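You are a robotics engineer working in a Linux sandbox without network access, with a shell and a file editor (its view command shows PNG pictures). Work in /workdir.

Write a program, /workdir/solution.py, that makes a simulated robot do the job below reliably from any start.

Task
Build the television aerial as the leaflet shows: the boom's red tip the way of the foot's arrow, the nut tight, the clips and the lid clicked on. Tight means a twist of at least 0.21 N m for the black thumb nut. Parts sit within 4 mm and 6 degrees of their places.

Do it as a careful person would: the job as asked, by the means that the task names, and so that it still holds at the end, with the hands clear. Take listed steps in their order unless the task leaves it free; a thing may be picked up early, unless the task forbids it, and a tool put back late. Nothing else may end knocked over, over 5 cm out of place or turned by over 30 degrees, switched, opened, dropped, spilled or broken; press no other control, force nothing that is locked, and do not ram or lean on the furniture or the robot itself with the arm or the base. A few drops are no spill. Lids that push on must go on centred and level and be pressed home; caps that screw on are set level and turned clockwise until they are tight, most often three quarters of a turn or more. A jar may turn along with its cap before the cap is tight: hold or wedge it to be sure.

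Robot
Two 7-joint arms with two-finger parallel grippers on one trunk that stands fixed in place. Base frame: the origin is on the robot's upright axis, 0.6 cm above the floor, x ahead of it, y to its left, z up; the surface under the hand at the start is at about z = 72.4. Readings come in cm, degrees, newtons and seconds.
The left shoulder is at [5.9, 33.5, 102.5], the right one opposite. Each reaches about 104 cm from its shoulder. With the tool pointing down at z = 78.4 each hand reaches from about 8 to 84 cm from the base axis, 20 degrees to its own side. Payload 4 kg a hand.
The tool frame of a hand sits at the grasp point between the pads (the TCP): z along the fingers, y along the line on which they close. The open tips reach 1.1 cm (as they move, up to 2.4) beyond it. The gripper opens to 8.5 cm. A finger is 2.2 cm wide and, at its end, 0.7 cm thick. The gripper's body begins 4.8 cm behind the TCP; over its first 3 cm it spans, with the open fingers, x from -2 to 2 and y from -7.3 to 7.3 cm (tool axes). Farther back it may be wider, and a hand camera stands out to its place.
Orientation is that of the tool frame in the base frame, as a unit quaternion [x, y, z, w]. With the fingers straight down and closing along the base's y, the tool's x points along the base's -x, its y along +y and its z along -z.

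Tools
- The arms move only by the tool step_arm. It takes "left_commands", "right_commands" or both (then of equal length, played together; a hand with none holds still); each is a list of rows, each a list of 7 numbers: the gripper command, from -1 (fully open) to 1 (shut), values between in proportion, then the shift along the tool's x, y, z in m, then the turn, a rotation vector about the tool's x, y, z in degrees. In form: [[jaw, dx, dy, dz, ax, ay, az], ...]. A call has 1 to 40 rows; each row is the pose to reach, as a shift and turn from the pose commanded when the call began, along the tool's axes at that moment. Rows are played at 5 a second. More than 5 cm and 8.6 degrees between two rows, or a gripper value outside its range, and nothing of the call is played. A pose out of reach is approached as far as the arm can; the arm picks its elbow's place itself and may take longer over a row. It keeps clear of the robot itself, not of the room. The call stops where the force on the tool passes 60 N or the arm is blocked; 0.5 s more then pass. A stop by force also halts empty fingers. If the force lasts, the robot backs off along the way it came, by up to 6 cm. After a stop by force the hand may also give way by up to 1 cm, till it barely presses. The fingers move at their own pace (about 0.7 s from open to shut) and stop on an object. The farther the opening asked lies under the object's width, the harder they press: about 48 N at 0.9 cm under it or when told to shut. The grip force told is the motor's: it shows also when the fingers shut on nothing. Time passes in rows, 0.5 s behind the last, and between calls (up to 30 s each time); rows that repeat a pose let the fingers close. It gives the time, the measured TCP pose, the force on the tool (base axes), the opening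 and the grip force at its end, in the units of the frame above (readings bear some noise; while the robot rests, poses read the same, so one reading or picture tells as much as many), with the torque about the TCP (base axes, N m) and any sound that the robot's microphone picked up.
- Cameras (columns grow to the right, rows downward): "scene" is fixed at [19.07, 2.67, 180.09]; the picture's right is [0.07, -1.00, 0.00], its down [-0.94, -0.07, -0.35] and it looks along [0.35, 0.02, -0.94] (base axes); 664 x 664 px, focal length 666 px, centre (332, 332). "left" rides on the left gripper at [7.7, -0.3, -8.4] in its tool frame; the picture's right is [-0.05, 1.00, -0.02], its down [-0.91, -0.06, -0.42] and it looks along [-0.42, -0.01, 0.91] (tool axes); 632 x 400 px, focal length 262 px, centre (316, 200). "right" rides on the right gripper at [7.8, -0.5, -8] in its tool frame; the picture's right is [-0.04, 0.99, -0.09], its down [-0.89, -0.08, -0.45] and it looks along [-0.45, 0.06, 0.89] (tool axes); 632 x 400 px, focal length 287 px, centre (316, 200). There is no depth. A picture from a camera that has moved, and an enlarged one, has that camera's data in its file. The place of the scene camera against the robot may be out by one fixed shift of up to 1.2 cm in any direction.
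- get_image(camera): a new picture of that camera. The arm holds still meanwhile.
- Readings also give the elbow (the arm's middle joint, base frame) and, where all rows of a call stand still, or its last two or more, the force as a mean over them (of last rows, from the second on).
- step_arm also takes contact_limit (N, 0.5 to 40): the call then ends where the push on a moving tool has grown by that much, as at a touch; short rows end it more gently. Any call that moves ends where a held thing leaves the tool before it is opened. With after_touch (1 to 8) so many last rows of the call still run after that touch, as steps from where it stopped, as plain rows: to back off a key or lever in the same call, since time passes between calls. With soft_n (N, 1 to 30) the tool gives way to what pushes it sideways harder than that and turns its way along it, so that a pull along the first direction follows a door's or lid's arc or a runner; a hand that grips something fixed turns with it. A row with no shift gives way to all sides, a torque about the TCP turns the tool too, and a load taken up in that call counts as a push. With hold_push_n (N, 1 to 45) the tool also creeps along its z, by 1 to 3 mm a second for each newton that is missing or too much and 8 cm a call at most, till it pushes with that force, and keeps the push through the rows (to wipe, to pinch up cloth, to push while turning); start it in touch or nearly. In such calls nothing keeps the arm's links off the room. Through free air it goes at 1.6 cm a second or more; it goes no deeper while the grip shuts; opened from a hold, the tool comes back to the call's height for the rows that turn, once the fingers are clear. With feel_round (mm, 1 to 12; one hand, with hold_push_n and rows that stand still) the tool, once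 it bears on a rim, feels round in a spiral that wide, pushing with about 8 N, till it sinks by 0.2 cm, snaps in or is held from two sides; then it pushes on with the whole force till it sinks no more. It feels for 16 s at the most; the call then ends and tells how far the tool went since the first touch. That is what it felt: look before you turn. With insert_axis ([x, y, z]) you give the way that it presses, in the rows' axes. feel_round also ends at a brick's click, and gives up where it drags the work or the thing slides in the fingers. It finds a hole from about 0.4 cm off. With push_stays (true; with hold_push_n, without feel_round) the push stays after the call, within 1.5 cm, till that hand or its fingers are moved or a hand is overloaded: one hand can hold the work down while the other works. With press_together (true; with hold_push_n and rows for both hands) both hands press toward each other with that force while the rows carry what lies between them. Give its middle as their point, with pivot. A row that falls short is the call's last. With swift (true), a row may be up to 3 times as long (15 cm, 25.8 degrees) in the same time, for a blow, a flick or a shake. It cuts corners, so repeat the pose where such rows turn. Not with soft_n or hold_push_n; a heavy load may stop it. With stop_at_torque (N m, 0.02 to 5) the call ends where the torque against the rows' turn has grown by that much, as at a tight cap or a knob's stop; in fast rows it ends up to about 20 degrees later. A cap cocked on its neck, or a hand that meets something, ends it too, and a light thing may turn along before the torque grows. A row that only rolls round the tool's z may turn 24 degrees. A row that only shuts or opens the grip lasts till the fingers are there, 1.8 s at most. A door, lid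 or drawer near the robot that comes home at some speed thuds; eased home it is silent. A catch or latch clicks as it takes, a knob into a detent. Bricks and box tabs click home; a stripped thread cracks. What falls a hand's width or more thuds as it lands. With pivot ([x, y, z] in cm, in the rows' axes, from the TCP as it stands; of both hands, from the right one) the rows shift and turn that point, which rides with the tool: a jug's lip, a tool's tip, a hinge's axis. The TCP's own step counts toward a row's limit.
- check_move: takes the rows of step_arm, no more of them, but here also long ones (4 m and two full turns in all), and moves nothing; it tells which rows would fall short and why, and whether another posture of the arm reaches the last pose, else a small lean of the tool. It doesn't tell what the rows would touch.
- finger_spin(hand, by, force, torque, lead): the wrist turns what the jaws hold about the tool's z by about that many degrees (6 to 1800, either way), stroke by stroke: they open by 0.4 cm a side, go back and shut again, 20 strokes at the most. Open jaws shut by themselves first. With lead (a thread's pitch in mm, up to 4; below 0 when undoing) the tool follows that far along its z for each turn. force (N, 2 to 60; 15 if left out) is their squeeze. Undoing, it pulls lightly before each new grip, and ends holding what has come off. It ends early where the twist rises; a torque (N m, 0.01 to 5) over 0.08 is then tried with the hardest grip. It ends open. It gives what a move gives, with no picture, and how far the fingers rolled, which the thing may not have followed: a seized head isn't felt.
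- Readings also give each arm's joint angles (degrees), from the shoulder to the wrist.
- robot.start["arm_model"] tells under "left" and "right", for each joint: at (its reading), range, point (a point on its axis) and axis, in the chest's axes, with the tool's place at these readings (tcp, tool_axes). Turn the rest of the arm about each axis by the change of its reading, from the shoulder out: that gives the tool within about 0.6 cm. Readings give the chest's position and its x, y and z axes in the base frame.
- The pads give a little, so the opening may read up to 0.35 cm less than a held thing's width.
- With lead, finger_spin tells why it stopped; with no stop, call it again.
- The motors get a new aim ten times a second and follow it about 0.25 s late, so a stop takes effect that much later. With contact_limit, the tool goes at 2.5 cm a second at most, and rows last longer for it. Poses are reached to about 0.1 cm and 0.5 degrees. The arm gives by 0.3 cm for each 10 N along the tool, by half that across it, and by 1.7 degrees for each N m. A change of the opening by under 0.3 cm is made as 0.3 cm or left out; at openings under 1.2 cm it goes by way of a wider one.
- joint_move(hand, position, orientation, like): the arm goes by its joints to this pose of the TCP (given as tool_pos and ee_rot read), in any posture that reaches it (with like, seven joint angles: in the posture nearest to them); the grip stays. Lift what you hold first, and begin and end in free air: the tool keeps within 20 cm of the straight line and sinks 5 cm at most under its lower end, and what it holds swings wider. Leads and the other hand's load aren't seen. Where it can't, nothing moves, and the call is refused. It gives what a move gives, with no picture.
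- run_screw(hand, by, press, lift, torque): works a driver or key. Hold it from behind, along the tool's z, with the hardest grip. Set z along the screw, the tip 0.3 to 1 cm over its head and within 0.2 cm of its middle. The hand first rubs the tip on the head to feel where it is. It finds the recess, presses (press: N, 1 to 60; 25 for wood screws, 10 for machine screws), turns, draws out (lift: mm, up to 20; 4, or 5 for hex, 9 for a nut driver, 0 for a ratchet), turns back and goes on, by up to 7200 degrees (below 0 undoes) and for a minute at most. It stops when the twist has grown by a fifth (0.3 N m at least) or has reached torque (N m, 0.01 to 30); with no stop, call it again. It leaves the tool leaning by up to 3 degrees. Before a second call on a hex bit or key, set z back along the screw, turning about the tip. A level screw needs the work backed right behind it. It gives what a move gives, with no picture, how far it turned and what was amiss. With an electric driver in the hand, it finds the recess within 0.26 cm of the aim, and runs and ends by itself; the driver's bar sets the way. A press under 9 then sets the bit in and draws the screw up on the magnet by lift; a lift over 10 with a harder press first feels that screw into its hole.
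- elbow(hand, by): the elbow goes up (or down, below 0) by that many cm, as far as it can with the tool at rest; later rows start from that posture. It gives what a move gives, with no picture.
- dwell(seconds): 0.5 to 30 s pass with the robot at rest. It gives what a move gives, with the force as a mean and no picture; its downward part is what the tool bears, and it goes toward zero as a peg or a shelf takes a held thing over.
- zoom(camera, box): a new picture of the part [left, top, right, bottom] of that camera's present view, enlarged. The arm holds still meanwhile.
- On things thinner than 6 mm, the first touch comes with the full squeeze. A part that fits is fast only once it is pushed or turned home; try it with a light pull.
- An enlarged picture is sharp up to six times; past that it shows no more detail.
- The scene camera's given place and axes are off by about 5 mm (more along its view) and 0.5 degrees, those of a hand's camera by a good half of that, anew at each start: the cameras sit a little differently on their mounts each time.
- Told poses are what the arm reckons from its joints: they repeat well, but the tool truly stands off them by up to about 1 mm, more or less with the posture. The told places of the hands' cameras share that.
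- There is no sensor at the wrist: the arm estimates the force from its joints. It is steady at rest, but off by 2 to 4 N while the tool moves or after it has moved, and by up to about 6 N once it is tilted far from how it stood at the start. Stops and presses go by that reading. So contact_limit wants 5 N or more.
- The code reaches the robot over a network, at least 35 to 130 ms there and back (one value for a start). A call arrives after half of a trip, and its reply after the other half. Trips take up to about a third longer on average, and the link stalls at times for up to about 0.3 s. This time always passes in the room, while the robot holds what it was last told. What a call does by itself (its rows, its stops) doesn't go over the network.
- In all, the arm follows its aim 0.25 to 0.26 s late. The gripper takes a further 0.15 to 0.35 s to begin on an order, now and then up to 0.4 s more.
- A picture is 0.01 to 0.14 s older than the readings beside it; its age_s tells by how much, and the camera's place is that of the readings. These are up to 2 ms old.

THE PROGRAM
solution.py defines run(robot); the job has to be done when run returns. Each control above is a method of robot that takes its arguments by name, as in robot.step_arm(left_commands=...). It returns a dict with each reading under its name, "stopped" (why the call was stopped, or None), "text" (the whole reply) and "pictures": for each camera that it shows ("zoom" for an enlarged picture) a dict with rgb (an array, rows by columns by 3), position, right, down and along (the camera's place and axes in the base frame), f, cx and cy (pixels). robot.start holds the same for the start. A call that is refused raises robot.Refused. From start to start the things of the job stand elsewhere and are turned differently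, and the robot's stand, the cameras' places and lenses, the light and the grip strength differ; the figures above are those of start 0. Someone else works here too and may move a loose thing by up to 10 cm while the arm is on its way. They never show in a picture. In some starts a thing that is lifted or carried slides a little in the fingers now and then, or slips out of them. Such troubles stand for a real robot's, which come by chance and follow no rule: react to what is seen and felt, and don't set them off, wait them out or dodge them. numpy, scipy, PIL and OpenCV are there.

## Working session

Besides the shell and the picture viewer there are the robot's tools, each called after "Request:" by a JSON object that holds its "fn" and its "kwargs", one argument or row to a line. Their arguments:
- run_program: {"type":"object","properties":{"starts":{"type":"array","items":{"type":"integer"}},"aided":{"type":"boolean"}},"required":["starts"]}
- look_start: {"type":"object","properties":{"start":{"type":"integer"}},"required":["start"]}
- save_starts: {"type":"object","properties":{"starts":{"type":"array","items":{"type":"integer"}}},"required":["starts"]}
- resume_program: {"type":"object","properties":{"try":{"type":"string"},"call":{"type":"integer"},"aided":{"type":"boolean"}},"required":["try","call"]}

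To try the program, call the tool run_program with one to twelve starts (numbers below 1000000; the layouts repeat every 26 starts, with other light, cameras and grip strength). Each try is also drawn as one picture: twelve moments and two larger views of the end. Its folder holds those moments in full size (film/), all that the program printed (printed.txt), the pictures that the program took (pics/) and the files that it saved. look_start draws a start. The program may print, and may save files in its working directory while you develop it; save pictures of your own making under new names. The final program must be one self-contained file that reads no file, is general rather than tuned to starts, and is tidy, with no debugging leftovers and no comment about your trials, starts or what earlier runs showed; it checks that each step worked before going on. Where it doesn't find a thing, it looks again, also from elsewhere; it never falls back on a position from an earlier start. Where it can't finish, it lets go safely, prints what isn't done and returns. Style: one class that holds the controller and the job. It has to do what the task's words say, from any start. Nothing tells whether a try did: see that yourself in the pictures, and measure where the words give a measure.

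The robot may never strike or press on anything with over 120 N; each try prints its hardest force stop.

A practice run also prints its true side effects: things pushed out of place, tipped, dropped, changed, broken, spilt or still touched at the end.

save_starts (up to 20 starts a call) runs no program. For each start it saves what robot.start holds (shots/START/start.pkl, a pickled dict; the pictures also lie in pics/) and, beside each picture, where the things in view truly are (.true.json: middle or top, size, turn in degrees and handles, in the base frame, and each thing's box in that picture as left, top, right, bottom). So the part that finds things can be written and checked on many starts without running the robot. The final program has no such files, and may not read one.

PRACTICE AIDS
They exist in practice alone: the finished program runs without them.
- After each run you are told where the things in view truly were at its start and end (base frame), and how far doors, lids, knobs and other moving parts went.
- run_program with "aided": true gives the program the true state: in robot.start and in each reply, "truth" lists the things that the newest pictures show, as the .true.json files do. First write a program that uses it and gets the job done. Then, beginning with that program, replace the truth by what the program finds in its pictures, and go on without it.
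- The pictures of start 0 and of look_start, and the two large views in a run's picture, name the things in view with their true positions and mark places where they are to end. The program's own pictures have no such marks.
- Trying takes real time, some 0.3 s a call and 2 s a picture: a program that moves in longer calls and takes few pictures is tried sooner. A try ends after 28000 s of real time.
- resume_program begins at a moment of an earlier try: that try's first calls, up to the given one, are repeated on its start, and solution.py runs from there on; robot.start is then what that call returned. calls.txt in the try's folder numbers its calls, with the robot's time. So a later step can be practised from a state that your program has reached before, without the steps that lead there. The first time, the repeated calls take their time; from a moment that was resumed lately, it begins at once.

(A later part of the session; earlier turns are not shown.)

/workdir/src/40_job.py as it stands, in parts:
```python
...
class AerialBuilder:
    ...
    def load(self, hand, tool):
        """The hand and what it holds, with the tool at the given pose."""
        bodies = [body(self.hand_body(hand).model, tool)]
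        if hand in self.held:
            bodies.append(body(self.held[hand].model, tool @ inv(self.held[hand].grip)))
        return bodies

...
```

```bash
cd /workdir && sed -n 331,800p src/40_job.py
```

```text
    def close_on(self, hand, thing, index, opening):
        """Goes in from the stand-off, shuts the fingers and checks what they have."""
        ways = grips(thing.kind, self.scale)
        goal, width = thing.pose @ ways.poses[index], ways.widths[index]
        self.jaws(hand, opening)
        self.settle(hand, goal @ shift(z=-2.8))
        if self.follow(hand, [goal], 0.45, contact_limit=6.0):
            self.back_off(hand, 0.3)
        if apart(self.pose(hand), goal) > 0.55:
            raise RuntimeError(f"the fingers met something over the {thing.kind}")
        self.jaws(hand, 0.0)
        if not -0.4 < self.width(hand) - width < 0.3:
            self.jaws(hand, opening)
            raise RuntimeError(f"the fingers missed the {thing.kind}")
        off = inv(goal) @ self.pose(hand)
        thing.grip, thing.width = ways.poses[index] @ shift(off[0, 3], 0, off[2, 3]), width

    def take(self, thing, plan):
        """Looks closely at a loose thing and grips it as plan() says; gives the hand."""
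        for _ in range(4):
            choice = plan()
            if choice is None:
                raise RuntimeError(f"no way to grip the {thing.kind}")
            hand, index, opening = choice
            grip = grips(thing.kind, self.scale).poses[index]
            if apart(self.pose(hand), thing.pose @ grip @ shift(z=-STAND_OFF)) > 1.5 or _ == 0:
                self.park(OTHER[hand])
            self.travel(hand, thing.pose @ grip @ shift(z=-STAND_OFF))
            self.jaws(hand, WIDE_OPEN)
            self.inspect(hand, thing)
            if self.room_for(thing, thing.pose, grip, opening) > 0.05:
                self.close_on(hand, thing, index, opening)
                self.held[hand] = thing
                return hand
        raise RuntimeError(f"no room for the fingers at the {thing.kind}")

    def inspect(self, hand, thing):
        """Checks from close by that a loose thing and its neighbours are where they were."""
        size = min(np.ptp(thing.model.points, axis=0).max() + 3, 14)
        point = carry(thing.pose, (0, 0, 1.5))
        views = self.close_views(hand, point, size)
        lost = [] if self.refit(thing, views) else [thing]
        for other in self.things:
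            if other is not thing and not other.built and clearance([other], [thing], 5) < 5:
                self.refit(other, views[:1], 0.15, 2.0)
        if lost:
            self.forget(thing)
            self.hunt(thing.kind, point)
            raise RuntimeError(f"the {thing.kind} had been moved")

    def lift(self, hand, height=4.0):
        self.follow(hand, [shift(z=height) @ self.pose(hand)], 1.2)

    def let_go(self, hand, play=1.2):
        thing = self.held.pop(hand)
        self.jaws(hand, max(self.width(hand), thing.width) + play)
        self.back_off(hand)

    def set_down(self, hand, pose):
        goal = pose @ inv(self.held[hand].pose) @ self.pose(hand)
        self.travel(hand, shift(z=2.5) @ goal)
        self.feel(hand, shift(z=-0.15) @ goal)
        self.let_go(hand)

    def free_place(self, hand):
        """A pose for the held thing on the board or the mat, clear of the others and easy to reach."""
        thing, arm, (depth, length) = self.held[hand], self.arms[hand], self.board.half
        flat = placed(inv(self.board.pose) @ levelled(thing.pose), np.zeros(3))
        flat = shift(z=-carry(flat, thing.model.points)[:, 2].min()) @ flat
        yaws = [0, *(np.arange(0, 360, 45) - heading(flat[:3, 1]))]
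        spots = np.array([shift(x, y, -BOARD_THICKNESS * (x < -depth)) @ turn(z=yaw) @ flat for yaw in yaws
                          for x in np.arange(2.5 - depth - MAT_DEPTH, depth, 2.5) for y in np.arange(-36, 37, 3)])
        poses = self.board.pose @ spots
        costs = (effort(arm, poses @ thing.grip) + np.linalg.norm((poses - thing.pose)[:, :3, 3], axis=1) / 25
                 + np.linalg.norm((poses - thing.pose)[:, :3, 1], axis=1) / 2)
        others = self.obstacles(hand) + self.reserved + [self.building_room()] * (thing.kind != "boom")
        for margin in (3.5, 1.5):
            for index in np.argsort(costs)[:np.isfinite(costs).sum()]:
                x, y, _ = carry(spots[index], thing.model.points).T
                on_mat = 1 - depth - MAT_DEPTH < x.min() and x.max() < -depth - 1
                if (np.abs(y).max() < length - 1 and (on_mat or np.abs(x).max() < depth - 0.5)
                        and clearance([body(thing.model, poses[index])], others, margin) >= margin
                        and self.room_for(thing, poses[index], thing.grip, thing.width + 1.5) > 0.8):
                    return poses[index]
        raise RuntimeError(f"no free place for the {thing.kind}")

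    def building_room(self):
        return body(make_model([box(23, 11, (0, 12))], scale=self.scale, pitch=1.0), self.site)

    def move_aside(self, thing, depth=0):
        plan = functools.partial(self.plan_grip, thing, lambda hand: 0.0)
        self.uncover(thing, plan, depth)
        hand = self.take(thing, plan)
        self.lift(hand)
        self.set_down(hand, self.free_place(hand))

    def uncover(self, thing, plan, depth=0):
        """Moves away what lies over a thing, and then its nearest neighbours till the fingers have room."""
        loose = [other for other in self.things if other is not thing and not other.built and other.kind != "foot"]
        rising = [body(thing.model, shift(z=z) @ thing.pose) for z in np.arange(0.6, 3.1, 0.4)]
        for other in sorted(loose, key=lambda other: clearance(rising, [other], 4)):
            room = clearance(rising, [other], 4)
            if depth < 2 and (room < -0.25 or room < 4 and plan() is None):
                self.move_aside(other, depth + 1)

    # ------------------------------------------------------------ bringing a part to its seat

    def seat_effort(self, hand, kind, seat, grip):
        return np.array([effort(self.arms[hand], seat @ same @ grip, 3.0 if kind == "nut" else 33.0)
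                         for same in alike(kind)])

    def seat_for(self, hand, thing, seat, grip, width):
        """Of the ways round in which a part fits its seat, the best for this grip, or None."""
        costs = self.seat_effort(hand, thing.kind, seat, grip)
        for index in np.argsort(costs)[:np.isfinite(costs).sum()]:
            pose = seat @ alike(thing.kind)[index]
            if self.room_for(thing, pose @ shift(z=0.4 * (thing.kind == "balun")), grip, width + 0.7) > 0.05:
                return pose
        return None

    def meetings(self, giver, height):
        """Poses for a rod at which the hands can meet on it, leaning apart, its top toward the taker."""
        point = carry(self.site, (-3, -17, height))
        return [shift(*point) @ turn(z=yaw) @ turn(x=45 * SIDE_OF[giver]) @ turn(z=90 * side)
                for yaw in (0, -25, 25) for side in SIDES]

    def plan_fetch(self, thing, seat):
        """A grip with which a part can be seated, or a rod on its side be handed over."""
        ways = grips(thing.kind, self.scale)
        if thing.kind in ROD_LENGTH and tilt(thing.pose) > 45:
            near_clip = np.where(np.abs((ways.poses @ [0, 0, 1.8, 1])[:, 1]) < 3.9 * self.scale, np.inf, 0.0)
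            return self.plan_grip(thing, lambda hand: near_clip + 0.3 * np.min(
                [effort(self.arms[hand], pose @ ways.poses, 68) for pose in self.meetings(hand, 9)], 0))
        return self.plan_grip(
            thing, lambda hand: self.seat_effort(hand, thing.kind, seat, ways.poses).min(0),
            lambda hand, index: self.seat_for(hand, thing, seat, ways.poses[index], ways.widths[index]) is not None)

    def hand_over(self, giver, seat):
        """The other hand takes the held rod by its clip; gives that hand."""
        thing, taker = self.held[giver], OTHER[giver]
        ways = grips(thing.kind, self.scale)
        square = np.flatnonzero((ways.widths > 1.2) & (ways.costs == 0) & (ways.poses[:, 2, 2] < -0.999))
        opening = ways.widths[square[0]] + 1.6
        options = [(effort(self.arms[giver], pose @ thing.grip, 75) + height / 3
                    + effort(self.arms[taker], pose @ ways.poses[index], 75), pose, index)
                   for height in (8, 11, 14, 18) for pose in self.meetings(giver, height) for index in square]
        for cost, pose, index in sorted(options, key=lambda option: option[0]):
            hands = self.load(giver, pose @ thing.grip) + [body(hand_model(WIDE_OPEN), pose @ ways.poses[index])]
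            if cost < np.inf and clearance(hands, self.obstacles(giver) + [self.board]) > 1.5:
                break
        else:
            raise RuntimeError(f"no place to hand the {thing.kind} over")
        self.travel(giver, pose @ thing.grip)
        self.jaws(taker, WIDE_OPEN)
        self.travel(taker, thing.pose @ ways.poses[index] @ shift(z=-STAND_OFF))
        if not self.refit(thing, self.close_views(taker, carry(thing.pose, (0, 0, 1.5)), 10), 0.3, 5.0):
            raise RuntimeError(f"the {thing.kind} has shifted in the fingers")
        thing.grip = inv(thing.pose) @ self.pose(giver)
        self.close_on(taker, thing, index, opening)
        self.held[taker] = self.held.pop(giver)
        self.jaws(giver, 2.6)
        self.back_off(giver)
        self.park(giver)
        return taker

    def fetch(self, kind, seat):
        """Gets a part of this kind into a hand that can seat it; gives the hand."""
        if all(thing.built for thing in self.of_kind(kind)):
            self.hunt(kind)
        loose = sorted((thing for thing in self.of_kind(kind) if not thing.built),
                       key=lambda thing: apart(thing.pose, seat))
        thing = next((thing for thing in loose if self.plan_fetch(thing, seat)), loose[0])
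        self.uncover(thing, functools.partial(self.plan_grip, thing, lambda hand: 0.0))
        if self.plan_fetch(thing, seat) is None:
            self.move_aside(thing)
        hand = self.take(thing, functools.partial(self.plan_fetch, thing, seat))
        self.lift(hand)
        return self.hand_over(hand, seat) if tilt(thing.pose) > 45 else hand

    def seat_of(self, step):
        return self.of_kind(step[1])[0].pose @ shift(*np.multiply(step[2], self.scale))

    def look_at_seat(self, hand, step):
        """Fresh views of the step's seat, with which the aerial's pose is corrected."""
        point = carry(self.seat_of(step), (0, 0, step[3] + 1))
        views = self.close_views(hand, point, 9)
        if hand in self.held:
            self.refit_held(hand, views)
        self.refit_aerial(views, point)
        self.refit(self.of_kind(step[1])[0], views, 0.08, 0.7)
        return views

    def aim(self, hand, step):
        """The tool's pose with the held part in its seat."""
        thing = self.held[hand]
        seat = self.seat_of(step)
        if apart(thing.pose, seat) < 8:
            pose = min((seat @ same for same in alike(thing.kind)), key=lambda pose: np.abs(pose - thing.pose).sum())
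            if tilt(inv(pose) @ thing.pose) < 30:
                return pose @ thing.grip
        pose = self.seat_for(hand, thing, seat, thing.grip, thing.width)
        if pose is None:
            raise RuntimeError(f"the {thing.kind} can't be seated as it is held")
        return pose @ thing.grip

    def seat(self, hand, step):
        """Lowers the held part into its seat, by eye and then by feel."""
        kind, entry = step[0], step[3] * self.scale
        proud = {"nut": 0.85, "balun": 0.75, "boom": 0.3}.get(kind, 0.35)
        for attempt in range(4):
            self.travel(hand, shift(z=entry + 1.8) @ self.aim(hand, step))
            self.look_at_seat(hand, step)
            goal = self.aim(hand, step)
            self.settle(hand, shift(z=entry + 0.6) @ goal)
            self.feel(hand, shift(z=-0.35) @ goal, 7.0, 0.2)
            left = self.pose(hand)[2, 3] - goal[2, 3]
            if left > proud and attempt and kind in ("boom", "nut"):
                self.play(hand, np.zeros((5, 6)), hold_push_n=9, feel_round=3)
                left = self.pose(hand)[2, 3] - goal[2, 3]
            if left < proud:
                return
            self.lift(hand, entry + 1.8 - left)
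        raise RuntimeError(f"the {kind} doesn't go into its seat")

    # ------------------------------------------------------------ the steps

    def place_foot(self):
        """Draws the foot to the middle of the mat, where both hands reach all of the aerial."""
        if not self.of_kind("foot"):
            self.hunt("foot")
        foot, ways = self.of_kind("foot")[0], grips("foot", self.scale)
        plan = functools.partial(self.plan_grip, foot, lambda hand: effort(self.arms[hand], self.site @ ways.poses))
        end = placed(foot.pose, np.r_[self.site[:2, 3], foot.pose[2, 3]])
        self.reserved = [body(foot.model, foot.pose + u * (end - foot.pose)) for u in np.linspace(0.1, 1, 10)]
        in_way = [thing for thing in self.things if thing is not foot and (
            clearance([thing], self.reserved) < min(1.0, clearance([thing], [foot]) - 0.2)
            or thing.kind != "boom" and clearance([thing], [self.building_room()]) < 0)]
        for thing in sorted(in_way, key=lambda thing: thing.pose[0, 3]):
            self.move_aside(thing)
        hand = self.take(foot, plan)
        self.lift(hand, 1.2)
        self.follow(hand, [shift(*(end - foot.pose)[:2, 3] * 0.8) @ self.pose(hand)], 1.5)
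        self.set_down(hand, self.site)
        self.jaws(hand, WIDE_OPEN)
        self.inspect(hand, foot)
        off, angle = misfit("foot", foot.pose, self.site)
        if np.linalg.norm(off) > 2 or angle > 8:
            raise RuntimeError("the foot isn't where it was set down")
        foot.built, self.reserved = True, []

    def over_boom(self, hand, x, z, yaws, lean=0.0):
        """The easiest tool pose over the boom with the shut fingertips at x and z."""
        boom = self.of_kind("boom")[0].pose
        tools = np.array([boom @ shift(x * self.scale, 0, z * self.scale) @ turn(y=lean) @ turn(z=yaw) @ turn(x=180)
                          @ shift(z=-tip_reach(0)) for yaw in yaws])
        return tools[effort(self.arms[hand], tools).argmin()]

    def touch(self, hand, tool):
        """Sets the shut fingertips down at the pose; gives the force that was read in free air."""
        self.jaws(hand, 0.0)
        self.travel(hand, tool @ shift(z=-2.5))
        self.settle(hand, tool @ shift(z=-1.0))
        free = self.push(hand)
        self.feel(hand, tool @ shift(z=0.5), 6.0, 0.2)
        return free

    def bear_on(self, hand, free, force, clicks=None):
        """Pushes down, step by step, up to the force or till something clicks."""
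        for _ in range(9):
            lacking = force - (self.push(hand) - free)
            if lacking < 2 or clicks is not None and self.clicks > clicks:
                break
            self.follow(hand, [shift(z=-min(0.4, lacking / 30)) @ self.pose(hand)], 0.2)

    def press(self, thing):
        """Presses a seated part till it clicks, the other hand keeping the aerial from tipping."""
        boom, clicks = self.of_kind("boom")[0], self.clicks
        top = {"dipole": 1.93, "lid": 1.35, "balun": 1.56}.get(thing.kind, 2.98) * self.scale
        x, _, z = carry(inv(boom.pose) @ thing.pose, (0, 0, top)) / self.scale
        hand = "left" if x * boom.pose[1, 0] > 0 else "right"
        helper = OTHER[hand]
        if abs(x) > 10:
            lid = self.of_kind("lid")[0] if x > 0 else None
            rest = carry(inv(boom.pose) @ lid.pose, (0, 0, 1.35)) / self.scale if lid else (11.0, 0, 1.5)
            self.step_back(hand, x)
            self.step_back(helper, rest[0])
            self.bear_on(helper, self.touch(helper, self.over_boom(helper, rest[0], rest[2], (90, -90))), 14.0)
        else:
            self.park(helper)
        self.bear_on(hand, self.touch(hand, self.over_boom(hand, x, z, (90, -90))), 46.0, clicks)
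        self.back_off(hand, STAND_OFF + 1)
        if abs(x) > 10:
            self.back_off(helper)
        return hand, self.clicks > clicks

    def step_back(self, hand, x):
        """Parks the hand if it is over the other half of the boom than x."""
        if carry(inv(self.of_kind("boom")[0].pose), self.pose(hand)[:3, 3])[0] * np.sign(x) < 8:
            self.park(hand)

    def twist_felt(self, hand):
        self.call("dwell", seconds=0.5)
        return self.last[f"{hand}_torque"][2]

    def roll(self, hand, angle, feed=0.0, **options):
        share = np.linspace(0, 1, int(abs(angle) / 20) + 2)[1:]
        return self.play(hand, np.outer(share, [0, 0, feed * angle / 360, 0, 0, angle]), **options)

    def tighten(self, hand):
        """Runs the held nut down the stud, stroke by stroke, while the other hand holds the boom."""
        nut, helper, boom = self.held.pop(hand), OTHER[hand], self.of_kind("boom")[0]
        end = SIDE_OF[helper] * np.sign(boom.pose[1, 0])
        hold = self.over_boom(helper, 17.0 * end, 0.1, [90 - 90 * end], 25 * end)
        self.jaws(helper, 4.0)
        self.travel(helper, hold @ shift(z=-4))
        self.settle(helper, hold @ shift(z=-3))
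        self.feel(helper, hold)
        self.jaws(helper, 0.0)
        tight = False
        for _ in range(16):
            free = self.twist_felt(hand)
            self.jaws(hand, nut.width - 0.5)
            while not tight and posture(self.arms[hand], self.pose(hand)).twist > -125:
                self.roll(hand, posture(self.arms[hand], self.pose(hand)).twist + 140, 0.1, stop_at_torque=0.45)
                tight = self.twist_felt(hand) - free > 0.4
            self.jaws(hand, nut.width + 1.2)
            if tight:
                break
            self.roll(hand, posture(self.arms[hand], self.pose(hand)).twist - 140)
        self.jaws(helper, 4.0)
        self.back_off(helper)
        self.back_off(hand)
        return tight

    def install(self, step):
        """Does one step of the leaflet and checks it."""
        kind = step[0]
        hand = self.fetch(kind, self.seat_of(step))
        thing, clicks = self.held[hand], self.clicks
        self.seat(hand, step)
        fast = self.clicks > clicks or kind in ("boom", "balun")
        if kind == "nut":
            fast = self.tighten(hand)
        else:
            self.let_go(hand, 0.7)
        self.check_seated(hand, thing, step)
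        if not fast and kind != "nut":
            hand, fast = self.press(thing)
            self.check_seated(hand, thing, step)
        if not fast:
            print(f"the {kind} may not be fast")

    def check_seated(self, hand, thing, step):
        self.jaws(hand, WIDE_OPEN)
        thing.built = False
        views = self.look_at_seat(hand, step)
        thing.pose = self.seat_of(step)
        seen = self.refit(thing, views, 0.2, 3.0)
        off, angle = misfit(thing.kind, thing.pose, self.seat_of(step))
        if not seen or np.linalg.norm(off[:2]) > 0.35 or abs(off[2]) > 0.7 or angle > 7:
            raise RuntimeError(f"the {thing.kind} doesn't sit right")
        thing.built = True

    def free_hands(self):
        """Puts down what the hands hold and draws them back."""
        for hand in sorted(SIDE_OF, key=lambda hand: hand in self.held):
            if hand in self.held:
                self.lift(hand, 3.0)
                self.park(OTHER[hand])
                self.set_down(hand, self.free_place(hand))
            elif self.pose(hand)[2, 3] < ROUGH_LEVEL + 25:
                if self.width(hand) > 0.3:
                    self.jaws(hand, max(self.opening[hand], min(self.width(hand) + 1, WIDE_OPEN)))
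                self.back_off(hand, 5.0)

    def persist(self, action, *arguments):
        for _ in range(5):
            try:
                return action(*arguments)
            except RuntimeError as setback:
                print(f"{setback}; trying again")
            try:
                self.free_hands()
            except RuntimeError as setback:
                print(setback)
        raise RuntimeError("too many setbacks")

    def get_ready(self):
        for hand, side in SIDE_OF.items():
            self.call("joint_move", hand=hand, position=[36, 36 if side > 0 else -31, 103], orientation=[1, 0, 0, 0],
                      like=[0, 10, 0, 115, 0, 55, 0] if side > 0 else [15, 10, 20, 115, -5, 55, 0])
        for hand in SIDE_OF:
            self.calibrate(hand)
            self.park(hand)

    def build(self):
        self.get_ready()
        self.take_stock()
        self.persist(self.place_foot)
        for step in STEPS:
            self.persist(self.install, step)
        for hand in SIDE_OF:
            self.park(hand)


def run(robot):
    AerialBuilder(robot).build()
```

```bash
cd /workdir && cat exp/lib.py exp/data.py; sed -n 1,60p exp/refine.py; cat exp/t8.py; cat solution.py | head -150; ls exp runs
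```

```text
import glob,time
from data import *
for f in sorted(glob.glob('/workdir/src/*.py')): exec(compile(open(f).read(),f,'exec'))
np.set_printoptions(precision=2,suppress=True,linewidth=170)
def cam_of(p):
    T=np.eye(4); T[:3,:3]=Rotation.from_matrix(np.c_[p['right'],p['down'],p['along']]).as_matrix(); T[:3,3]=p['position']; return T
def tool_of(p):
    T=np.eye(4); T[:3,3],T[:3,:3]=p['pose']; return T
def view_of(p,C=np.eye(4),screen=True):
    v=make_view(p,p['hand'],cam_of(p)@C,[(hand_model(round(p['width'],1),False),tool_of(p))] if screen else []); v.rgb=p['rgb']; return v
def draw(v,items,k=1,crop=None):
    im=cv2.resize(v.rgb if hasattr(v,'rgb') else np.clip(np.exp(v.tone)-25,0,255).astype('u1'),None,fx=k,fy=k,interpolation=cv2.INTER_CUBIC); A=[]
    for m,T in items:
        P=outline(m,T,v)[0]
        for u in (project(v,P)+.5)*k-.5: cv2.circle(im,(int(u[0]*16),int(u[1]*16)),16,(255,0,255),-1,cv2.LINE_AA,4); A.append(u)
    if crop and A:
        c=(np.min(A,0)+np.max(A,0))/2; x=int(np.clip(c[0]-crop[0]/2,0,max(0,im.shape[1]-crop[0]))); y=int(np.clip(c[1]-crop[1]/2,0,max(0,im.shape[0]-crop[1]))); im=im[y:y+crop[1],x:x+crop[0]]
    return im
def calib(d,h):
    ps=[p for p in d['pics'] if p['tag']=='fingers' and p['hand']==h]
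    pairs=[(pad_model(p['width']),view_of(p,screen=False)) for p in ps]
    T=tool_of(ps[1]); r=fit(pairs,T,.3,.3,pivot=carry(inv(T),pairs[0][1].eye))
    cam=pairs[1][1].camera
    return inv(cam)@T@inv(r.pose)@cam,r,pairs
import pickle,numpy as np,cv2,json,sys
sys.path.insert(0,'/workdir')
from mont import mont
S=[0,1,2,3,4,6,8,9,11,12,26,34]
def load(s): return pickle.load(open(f'/workdir/runs/013_start{s}/data.pkl','rb'))
def truth(d):
    T=[]
    for p in d['pics']:
        for t in p['truth']:
            if not any(u['name']==t['name'] and np.linalg.norm(np.subtract(u['centre'],t['centre']))<1 for u in T): T.append(t)
    return T
def save(ims,cols,size=None,f='a'): cv2.imwrite(f'/workdir/tmp/{f}.png',mont([np.ascontiguousarray(i[...,::-1]) for i in ims],cols,size))
from lib import *
def clear(): part_model.cache_clear(); pad_model.cache_clear()
def pts(model,pose,view):
    eye=carry(inv(pose),view.eye); across=np.cross(model.tangents,unit(eye-model.points)); n=unit(across)
    return model.points+n*model.radii[:,None],n,across,eye
def refine(cases,keys,rounds=3,win=(.15,.08,.05),prior=.3,verbose=True):
    """case: dict(pairs=[(fn,view)],pose,slack,swing,pivot)"""
    for it in range(rounds):
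        clear(); w0=win[min(it,len(win)-1)]; rows=[]
        for c in cases:
            r=fit([(f(),v) for f,v in c['pairs']],c['pose'],c['slack'],c['swing'],c.get('pivot',(0,0,0))); c['r']=r; T=r.pose
            c['rows']=[]
            for f,v in c['pairs']:
                m=f(); P,n,ac,eye=pts(m,T,v)
                seen=(np.linalg.norm(ac,axis=1)>.3)&~hidden(m,P,eye); W=carry(T,P); seen[seen]=in_sight(v,W[seen])
                if seen.sum()<6: continue
                N=n[seen]@T[:3,:3].T
                pr=edge_profiles(v,W[seen],m.tangents[seen]@T[:3,:3].T,N,.4); off=np.linspace(-.4,.4,pr.shape[1])
                pull=pr**2*np.exp(-.5*(off/w0)**2); k=pull.argmax(1)
                p2=pr**2*np.exp(-.5*((off-off[k][:,None])/.03)**2); res=(p2*off).sum(1)/(p2.sum(1)+1e-9)
                ce=carry(T,c.get('pivot',(0,0,0)))
                c['rows'].append(dict(f=f,v=v,seen=seen,P=P,n=n,res=res,w=pull.max(1)/.08**2,E=np.c_[N,np.cross(W[seen]-ce,N)],J=[]))
        for k in keys:
            v0=D[k]; D[k]=v0+1e-5; clear()
            for c in cases:
                for q in c['rows']:
                    P=pts(q['f'](),c['r'].pose,q['v'])[0]
                    q['J'].append(np.clip(((P-q['P'])*q['n']).sum(1)[q['seen']]/1e-5,-3,3) if P.shape==q['P'].shape else np.zeros(q['seen'].sum()))
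            D[k]=v0
        H=np.eye(len(keys))/prior**2; g=np.zeros(len(keys))
        for c in cases:
            if not c['rows']: continue
            E=np.vstack([q['E'] for q in c['rows']]); J=np.vstack([np.array(q['J']).T for q in c['rows']])
            w=np.concatenate([q['w'] for q in c['rows']]); r=np.concatenate([q['res'] for q in c['rows']])
            K=np.diag(1/np.r_[np.ones(3)*c['slack'],np.radians(np.ones(3)*c['swing'])]**2); pv=c.get('pivot',(0,0,0))
            mv=np.r_[carry(c['r'].pose,pv)-carry(c['pose'],pv),np.radians(turn_of(c['r'].pose@inv(c['pose'])))]; c['mv']=mv*[1,1,1,57.3,57.3,57.3]
            A=inv(E.T*w@E+K); B=E.T*w@J; b=E.T@(w*r)-K@mv
            H+=J.T*w@J-B.T@A@B; g+=J.T@(w*r)-B.T@A@b
        dx=np.linalg.solve(H,g)
        for k,x in zip(keys,dx): D[k]=round(float(D[k]+x),3)
        clear()
        if verbose and it in(0,rounds-1): print('%.3f'%np.mean([c['r'].score for c in cases]),', '.join(f'{k}={D[k]}' for k in keys),'sd',np.sqrt(np.diag(inv(H))),'mv',np.mean([c['mv'] for c in cases if 'mv' in c],0),np.std([c['mv'] for c in cases if 'mv' in c],0),flush=True)
def setD(**kw):
    import re
    s=open('/workdir/src/15_parts.py').read()
    for k,v in kw.items(): s,n=re.subn(r'(?<=[( ])'+k+r'=-?[0-9.]+',f'{k}={v}',s,1); assert n,k
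    open('/workdir/src/15_parts.py','w').write(s); D.update(kw); clear()
KIND={'aerial foot':'foot','aerial boom':'boom','green balun board':'balun','black thumb nut':'nut','long reflector rod':'reflector','folded dipole loop':'dipole','grey dipole lid':'lid','blue director rod':'blue','yellow director rod':'yellow','orange director rod':'orange'}
def scale_of(T): return round([t for t in T if t['name']=='aerial boom'][0]['size'][0]/40.6,3)
def pose_of(t): return shift(t['centre'][0],t['centre'][1],(t['foot_top_z'][0]+t['centre'][2]-t['size'][2]/2)/2)@turn(z=t['yaw'])@shift(-.3*('boom' in t['name']),0,.05*('boom' in t['name']))
def closeups(kinds):
    out=[]
    for run,SS in (('013',S),('014',(1,2,4,6))):
        if run=='013' and not set(kinds)&{'dipole','balun','lid'}: continue
        for s in SS:
            d=pickle.load(open(f'/workdir/runs/{run}_start{s}/data.pkl','rb')); T=truth(d); sc=scale_of(T); C={h:calib(d,h)[0] for h in('left','right')}
            for p in d['pics']:
                if p['tag'] in('survey','fingers'): continue
                t=min([t for t in T if p['tag'] in t['name']],key=lambda t:np.linalg.norm(t['centre']-carry(tool_of(p),[0,0,8])))
                if KIND[t['name']] in kinds and t['tilt']<2: out.append((KIND[t['name']],sc,pose_of(t),view_of(p,C[p['hand']]),(run,s,tuple(t['centre']))))
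from refine import *
CAL=pickle.load(open('cal.pkl','rb'))
def centre(k,sc,P):
    m=part_model(k,sc); return carry(P,(m.points.min(0)+m.points.max(0))/2)
for s in map(int,sys.argv[1:]):
    d=load(s); T=truth(d); sc=scale_of(T)
    V=[view_of(p,CAL[s,p['hand']]) for p in d['pics'] if p['tag']=='survey']
    t0=time.time(); t=[t for t in T if 'work board' in t['name']][0]; b=find_board(V,t['foot_top_z'][1])
    out=[f"{s}"]
    known=[]
    for k in ('foot','boom','yellow','yellow','orange','orange','blue','blue','dipole','lid','reflector','nut','balun'):
        o=k[:3]; f=search(V,k,sc,b,known)
        if f:
            c=centre(k,sc,f.pose); t=min([t for t in T if KIND.get(t['name'])==k],key=lambda t:np.linalg.norm(t['centre']-c)); e=np.linalg.norm(t['centre']-c)
            ok=e<.4 and abs(t['tilt']-tilt(f.pose))<8
            o+=' %.0f'%(f.score*100)+('' if ok else f" XX {c-t['centre']} {t['tilt']} {tilt(f.pose):.0f} {t['centre']}")
            known.append(SimpleNamespace(model=part_model(k,sc),pose=f.pose))
        else: o+=' NONE'
        out.append(o)
    print('|'.join(out),'%.0fs'%(time.time()-t0),flush=True)
import numpy as np, cv2, time, pickle, os
from scipy.spatial.transform import Rotation as Rot
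np.set_printoptions(precision=2,suppress=True,linewidth=160)
def down(yaw):
    c,s=np.cos(np.radians(yaw)),np.sin(np.radians(yaw))
    return np.array([[c,s,0],[s,-c,0],[0,0,-1.]])
def rv(v): return Rot.from_rotvec(np.radians(np.array(v,float))).as_matrix()
def wrap(a): return (a+180)%360-180
def split(R):
    c=np.cross([0,0,-1.],R[:,2]); n=np.linalg.norm(c)
    t=c/max(n,1e-9)*np.degrees(np.arctan2(n,-R[2,2])); x=rv(-t)@R[:,0]
    return t,np.degrees(np.arctan2(x[1],x[0]))
class B:
    def __init__(s,robot):
        s.r=robot; s.last=dict(robot.start); s.truth={}
        s.jaw={h:(1 if s.last[h+'_grasp_force']>5 else s.j(s.last[h+'_width'])) for h in ('left','right')}
        s.upd(robot.start)
    def j(s,w): return float(np.clip(1-2*w/8.5,-1,1))
    def upd(s,r):
        s.last.update(r)
        t=r.get('truth')
        if t:
            s.tl=t['things'] if isinstance(t,dict) else t
            for x in s.tl: s.truth[x['name']]=x
        return r
    def pose(s,h): return np.array(s.last[h+'_tool_pos'],float),Rot.from_quat(s.last[h+'_ee_rot']).as_matrix()
    def show(s,h,tag=''):
        l=s.last
        extra=[x for x in l['text'].split('\n') if not x.startswith(('left_','right_','chest','time','left joints','right joints','stopped'))]
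        p,R=s.pose(h)
        print(tag,h,'t',l['time'],p,'yaw %.1f'%np.degrees(np.arctan2(R[1,0],R[0,0])),'F',l[h+'_contact_force'],'T',l[h+'_torque'],'w',l[h+'_width'],'g',l[h+'_grasp_force'],(l['stopped'] or '')[:90],extra)
    def az(s,h,p): return np.degrees(np.arctan2(p[1]-(33 if h=='left' else -33),p[0]-6))
    def move(s,h,p=None,R=None,w=None,step=4.5,hold=0,tag=None,turn=7.5,**kw):
        p0,R0=s.pose(h)
        p=p0 if p is None else np.array(p,float); R=R0 if R is None else R
        if w is not None: s.jaw[h]=s.j(w)
        t0,y0=split(R0); t1,y1=split(R)
        ref=s.az(h,p0)+s.last[h+'_joint angles'][6]*(-1 if h=='left' else 1)
        y0=ref+wrap(y0-ref); y1=y0+wrap(y1-y0) if abs(wrap(y1-y0))<3 else s.az(h,p)+wrap(y1-s.az(h,p))
        n=int(max(1,np.ceil(np.linalg.norm(p-p0)/step),np.ceil((abs(y1-y0)+np.linalg.norm(t1-t0))/turn)))
        rows=[]
        for k in range(1,n+1+hold):
            u=min(1,k/n)
            rows.append([s.jaw[h],*(R0.T@(p-p0)*u/100),*np.degrees(Rot.from_matrix(R0.T@rv(t0+(t1-t0)*u)@down(y0+(y1-y0)*u)).as_rotvec()).round(5)])
        r=s.upd(s.r.step_arm(**{h+'_commands':[[float(x) for x in q] for q in rows]},**kw))
        p1,R1=s.pose(h)
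        e=np.linalg.norm(p1-p); ea=np.degrees(Rot.from_matrix(R1.T@R).magnitude())
        if tag is not None or r['stopped'] or e>0.3: s.show(h,f'{tag} err {p1-p} {ea:.2f}')
        return r
    def rel(s,h,d,**kw): return s.move(h,s.pose(h)[0]+np.array(d,float),**kw)
    def pic(s,c): return s.upd(s.r.get_image(camera=c))
    def zoom(s,c,box): return s.upd(s.r.zoom(camera=c,box=[int(b) for b in box]))
    def zat(s,h,P,size,cam=None):
        c=cam or s.pic(h)['pictures'][h]
        d=np.array(P)-c['position']; z=d@c['along']
        u=c['cx']+c['f']*(d@c['right'])/z; v=c['cy']+c['f']*(d@c['down'])/z
        H,W=c['rgb'].shape[:2]
        hh=min(H/2,max(H/12,c['f']*size/z/2)); hw=hh*W/H
        u=np.clip(u,hw,W-hw); v=np.clip(v,hh,H-hh)
        return s.zoom(h,[u-hw,v-hh,u+hw,v+hh])
    def T(s,n,near=None):
        c=[t for t in s.tl if n in t['name']]
        if near is not None: c.sort(key=lambda t:np.linalg.norm(np.array(t['centre'][:2])-near[:2]))
        t=c[0] if c else [v for k,v in s.truth.items() if n in k][0]
        print('   true',{k:v for k,v in t.items() if k not in('box','size')}, '' if c else 'OLD')
        return np.array(t['centre']),t['yaw']
    def J(s,h): print('   ',h,s.last[h+'_joint angles'],s.last[h+'_elbow'])
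    def home(s,h):
        like=[0,10,0,115,0,55,0] if h=='left' else [15,10,20,115,-5,55,0]
        s.upd(s.r.joint_move(hand=h,position=[33,36 if h=='left' else -33,103],orientation=[1,0,0,0],like=like))
    def big(s,h):
        t=[[s.zoom(h,[316*i,200*j,316*i+316,200*j+200])['pictures']['zoom'] for i in (0,1)] for j in (0,1)]
        c=dict(t[0][0]); c['rgb']=np.vstack([np.hstack([x['rgb'] for x in r]) for r in t]); return s.keep(h,c)
    def keep(s,h,c,tag=''):
        c=dict(c); c.update(hand=h,pose=s.pose(h),width=s.last[h+'_width'],tag=tag,truth=s.tl,state={k:v for k,v in s.last.items() if k.startswith(('left_','right_'))})
        s.__dict__.setdefault('kept',[]).append(c); return c
def run(robot):
    b=B(robot)
    b.show=lambda *a,**k:None
    b.home('left'); b.home('right'); b.pic('scene'); TL=list(b.tl)
    for h in ('right','left'):
        sg=1 if h=='left' else -1
        b.move(h,[50,10*sg,100],down(0)); b.move(h,[40,10*sg,86],down(-90*sg))
        for w in (8.5,5,2):
            b.move(h,w=w); c=b.big(h); c['tag']='fingers'
        b.move(h,[45,10*sg,98],down(0),w=8.5)
        n=0
        for t in TL:
            c=np.array(t['centre']); nm=t['name']
            if not any(k in nm for k in('foot','boom','nut','rod')) or (c[1]-5)*sg<0 or abs(c[1])>42 or c[1]<-28 or c[0]>74: continue
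            if 'rod' in nm:
                if t['tilt']>3 or n>1: continue
                n+=1
            for yaw,l in ((0,[0,-10,0]),(-90*sg,[-10*sg,-15,0]),(-150*sg,[0,-25,0])):
                R=rv(l)@down(yaw)
                b.move(h,c+[0,0,1]-R[:,2]*(11 if 'foot' in nm else 8)-R[:,0],R)
                b.keep(h,b.zat(h,c+[0,0,2*('foot' in nm)],7)['pictures']['zoom'],nm)
                b.keep(h,b.zat(h,c,20)['pictures']['zoom'],nm)
            b.rel(h,[-3,0,12])
        b.move(h,[36,20*sg,100],down(0),w=8.5)
        b.home(h)
    pickle.dump(dict(pics=b.kept,start={k:v for k,v in robot.start.items()}),open('data.pkl','wb'))
exp:
D.pkl
base.py
cal.pkl
data.py
kin.py
lib.py
old_parts.py
refine.py
t1.py
t2.py
t3.py
t4.py
t5.py
t6.py
t7.py
t8.py
t9.py
v1.py
v2.py
v3.py

runs:
002_start0
003_start0
004_start11
005_start11
006_start11
007_start11
008_start11
009_start11
010_start11
011_start11
012_start11
013_start0
013_start1
013_start11
013_start12
013_start2
013_start26
013_start3
013_start34
013_start4
013_start6
013_start8
013_start9
014_start1
014_start2
014_start4
014_start6
```

```bash
cd /workdir && python3 -c "
import pickle
d=pickle.load(open('runs/013_start0/data.pkl','rb'))
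s=d['start']
print({k:(v if k not in('pictures','arm_model','text','truth') else '..') for k,v in s.items()})
t=s['truth']
print(type(t))
for x in (t['things'] if isinstance(t,dict) else t): print(x)
print(d['pics'][0].keys())
"; ls runs/013_start0 runs/012_start11; grep -h heard runs/0*/printed.txt | head -5; head -20 runs/012_start11/calls.txt
```

```text
{'stopped': None, 'text': '..', 'time': 0.0, 'left_tool_pos': [51.14, 18.32, 102.41], 'left_ee_rot': [0.0, 1.0, 0.0, 0.0], 'left_contact_force': [0.0, 0.0, 0.0], 'left_torque': [0.0, 0.0, 0.0], 'left_width': 8.51, 'left_grasp_force': 0.0, 'left_joint angles': [-10.9, 31.4, -48.8, 79.0, 23.5, 79.9, 142.3], 'left_elbow': [26.99, 37.77, 138.59], 'right_tool_pos': [48.05, -25.42, 102.34], 'right_ee_rot': [0.0, 1.0, 0.0, 0.001], 'right_contact_force': [0.0, 0.0, 0.0], 'right_torque': [0.0, 0.0, 0.0], 'right_width': 8.51, 'right_grasp_force': 0.1, 'right_joint angles': [-25.4, 26.0, -53.5, 88.4, 21.3, 76.3, 149.6], 'right_elbow': [21.9, -41.4, 140.51], 'chest position': [-0.0, 0.01, 102.48], 'chest axes': [[1.0, 0.0002, 0.0], [-0.0002, 1.0, 0.0], [0.0, 0.0, 1.0]], 'truth': '..', 'pictures': '..', 'arm_model': '..'}
<class 'list'>
{'name': 'aerial foot', 'centre': [69.3, 11.4, 77.3], 'size': [17.3, 11.2, 8.2], 'yaw': 166.0, 'tilt': 0, 'foot_top_z': [73.2, 81.4]}
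{'name': 'aerial boom', 'centre': [50.9, 8.5, 74.2], 'size': [41.3, 1.7, 2.0], 'yaw': 90.0, 'tilt': 0, 'foot_top_z': [73.2, 75.1]}
{'name': 'green balun board', 'centre': [56.1, 34.4, 74.0], 'size': [3.3, 3.9, 1.6], 'yaw': -158.0, 'tilt': 0, 'foot_top_z': [73.2, 74.8]}
{'name': 'black thumb nut', 'centre': [59.9, -6.9, 74.1], 'size': [2.8, 2.8, 1.8], 'yaw': 111.0, 'tilt': 0, 'foot_top_z': [73.2, 75.0]}
{'name': 'long reflector rod', 'centre': [64.1, 48.0, 74.0], 'size': [1.6, 24.4, 3.1], 'yaw': -89.0, 'tilt': 90, 'foot_top_z': [73.2, 74.8]}
{'name': 'folded dipole loop', 'centre': [55.8, -18.6, 74.9], 'size': [4.1, 21.3, 3.4], 'yaw': -104.0, 'tilt': 0, 'foot_top_z': [73.2, 76.6]}
{'name': 'grey dipole lid', 'centre': [56.5, 20.9, 73.9], 'size': [4.7, 5.3, 1.4], 'yaw': -98.0, 'tilt': 0, 'foot_top_z': [73.2, 74.6]}
{'name': 'blue director rod', 'centre': [61.7, 37.9, 74.7], 'size': [1.6, 14.2, 3.1], 'yaw': -87.0, 'tilt': 0, 'foot_top_z': [73.2, 76.2]}
{'name': 'blue director rod', 'centre': [70.5, -33.5, 73.4], 'size': [1.6, 14.2, 3.1], 'yaw': -100.0, 'tilt': 88, 'foot_top_z': [71.9, 74.9]}
{'name': 'yellow director rod', 'centre': [71.5, -14.3, 74.0], 'size': [1.6, 12.7, 3.1], 'yaw': -11.0, 'tilt': 90, 'foot_top_z': [73.2, 74.8]}
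{'name': 'yellow director rod', 'centre': [52.0, -27.3, 74.7], 'size': [1.6, 12.7, 3.1], 'yaw': -80.0, 'tilt': 0, 'foot_top_z': [73.2, 76.2]}
{'name': 'orange director rod', 'centre': [34.8, -10.3, 73.2], 'size': [1.6, 11.2, 3.1], 'yaw': 138.0, 'tilt': 90, 'foot_top_z': [72.4, 74.0]}
{'name': 'orange director rod', 'centre': [59.0, -33.9, 73.2], 'size': [1.6, 11.2, 3.1], 'yaw': -82.0, 'tilt': 90, 'foot_top_z': [72.4, 74.0]}
{'name': 'green work board', 'centre': [61.7, 8.7, 72.8], 'size': [79.5, 29.1, 0.8], 'yaw': -90.0, 'tilt': 0, 'foot_top_z': [72.4, 73.2]}
dict_keys(['position', 'right', 'down', 'along', 'f', 'cx', 'cy', 'age_s', 'rgb', 'hand', 'pose', 'width', 'tag', 'truth', 'state'])
runs/012_start11:
calls.txt
film
film.png
pics
printed.txt
solution.py

runs/013_start0:
calls.txt
data.pkl
film
film.png
pics
printed.txt
solution.py
push right t 363.4 [37.83 -8.81 83.63] yaw 0.3 F [-6.0, -4.3, 26.5] T [-0.13, -0.21, 0.11] w 1.66 g 43.9  ['heard: snap', 'stops so far: 1']
press err [0.01 0.01 1.44] 0.16 right t 396.9 [37.95 -8.49 84.72] yaw 0.1 F [-6.3, -5.2, 35.8] T [-0.21, 0.23, 0.14] w 0.0 g 34.0  ['heard: snap', 'stops so far: 1']
1 2.2 s step_arm
2 4.0 s step_arm
3 5.5 s step_arm
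4 6.7 s step_arm
5 9.1 s step_arm
6 11.5 s step_arm
7 14.4 s step_arm
8 16.0 s step_arm
9 17.3 s step_arm
10 19.4 s step_arm
11 21.4 s step_arm
12 22.3 s step_arm
13 25.3 s step_arm
14 25.3 s get_image
15 25.4 s zoom
16 27.2 s step_arm
17 27.2 s get_image
18 27.3 s zoom
19 29.2 s step_arm
20 31.3 s step_arm
```

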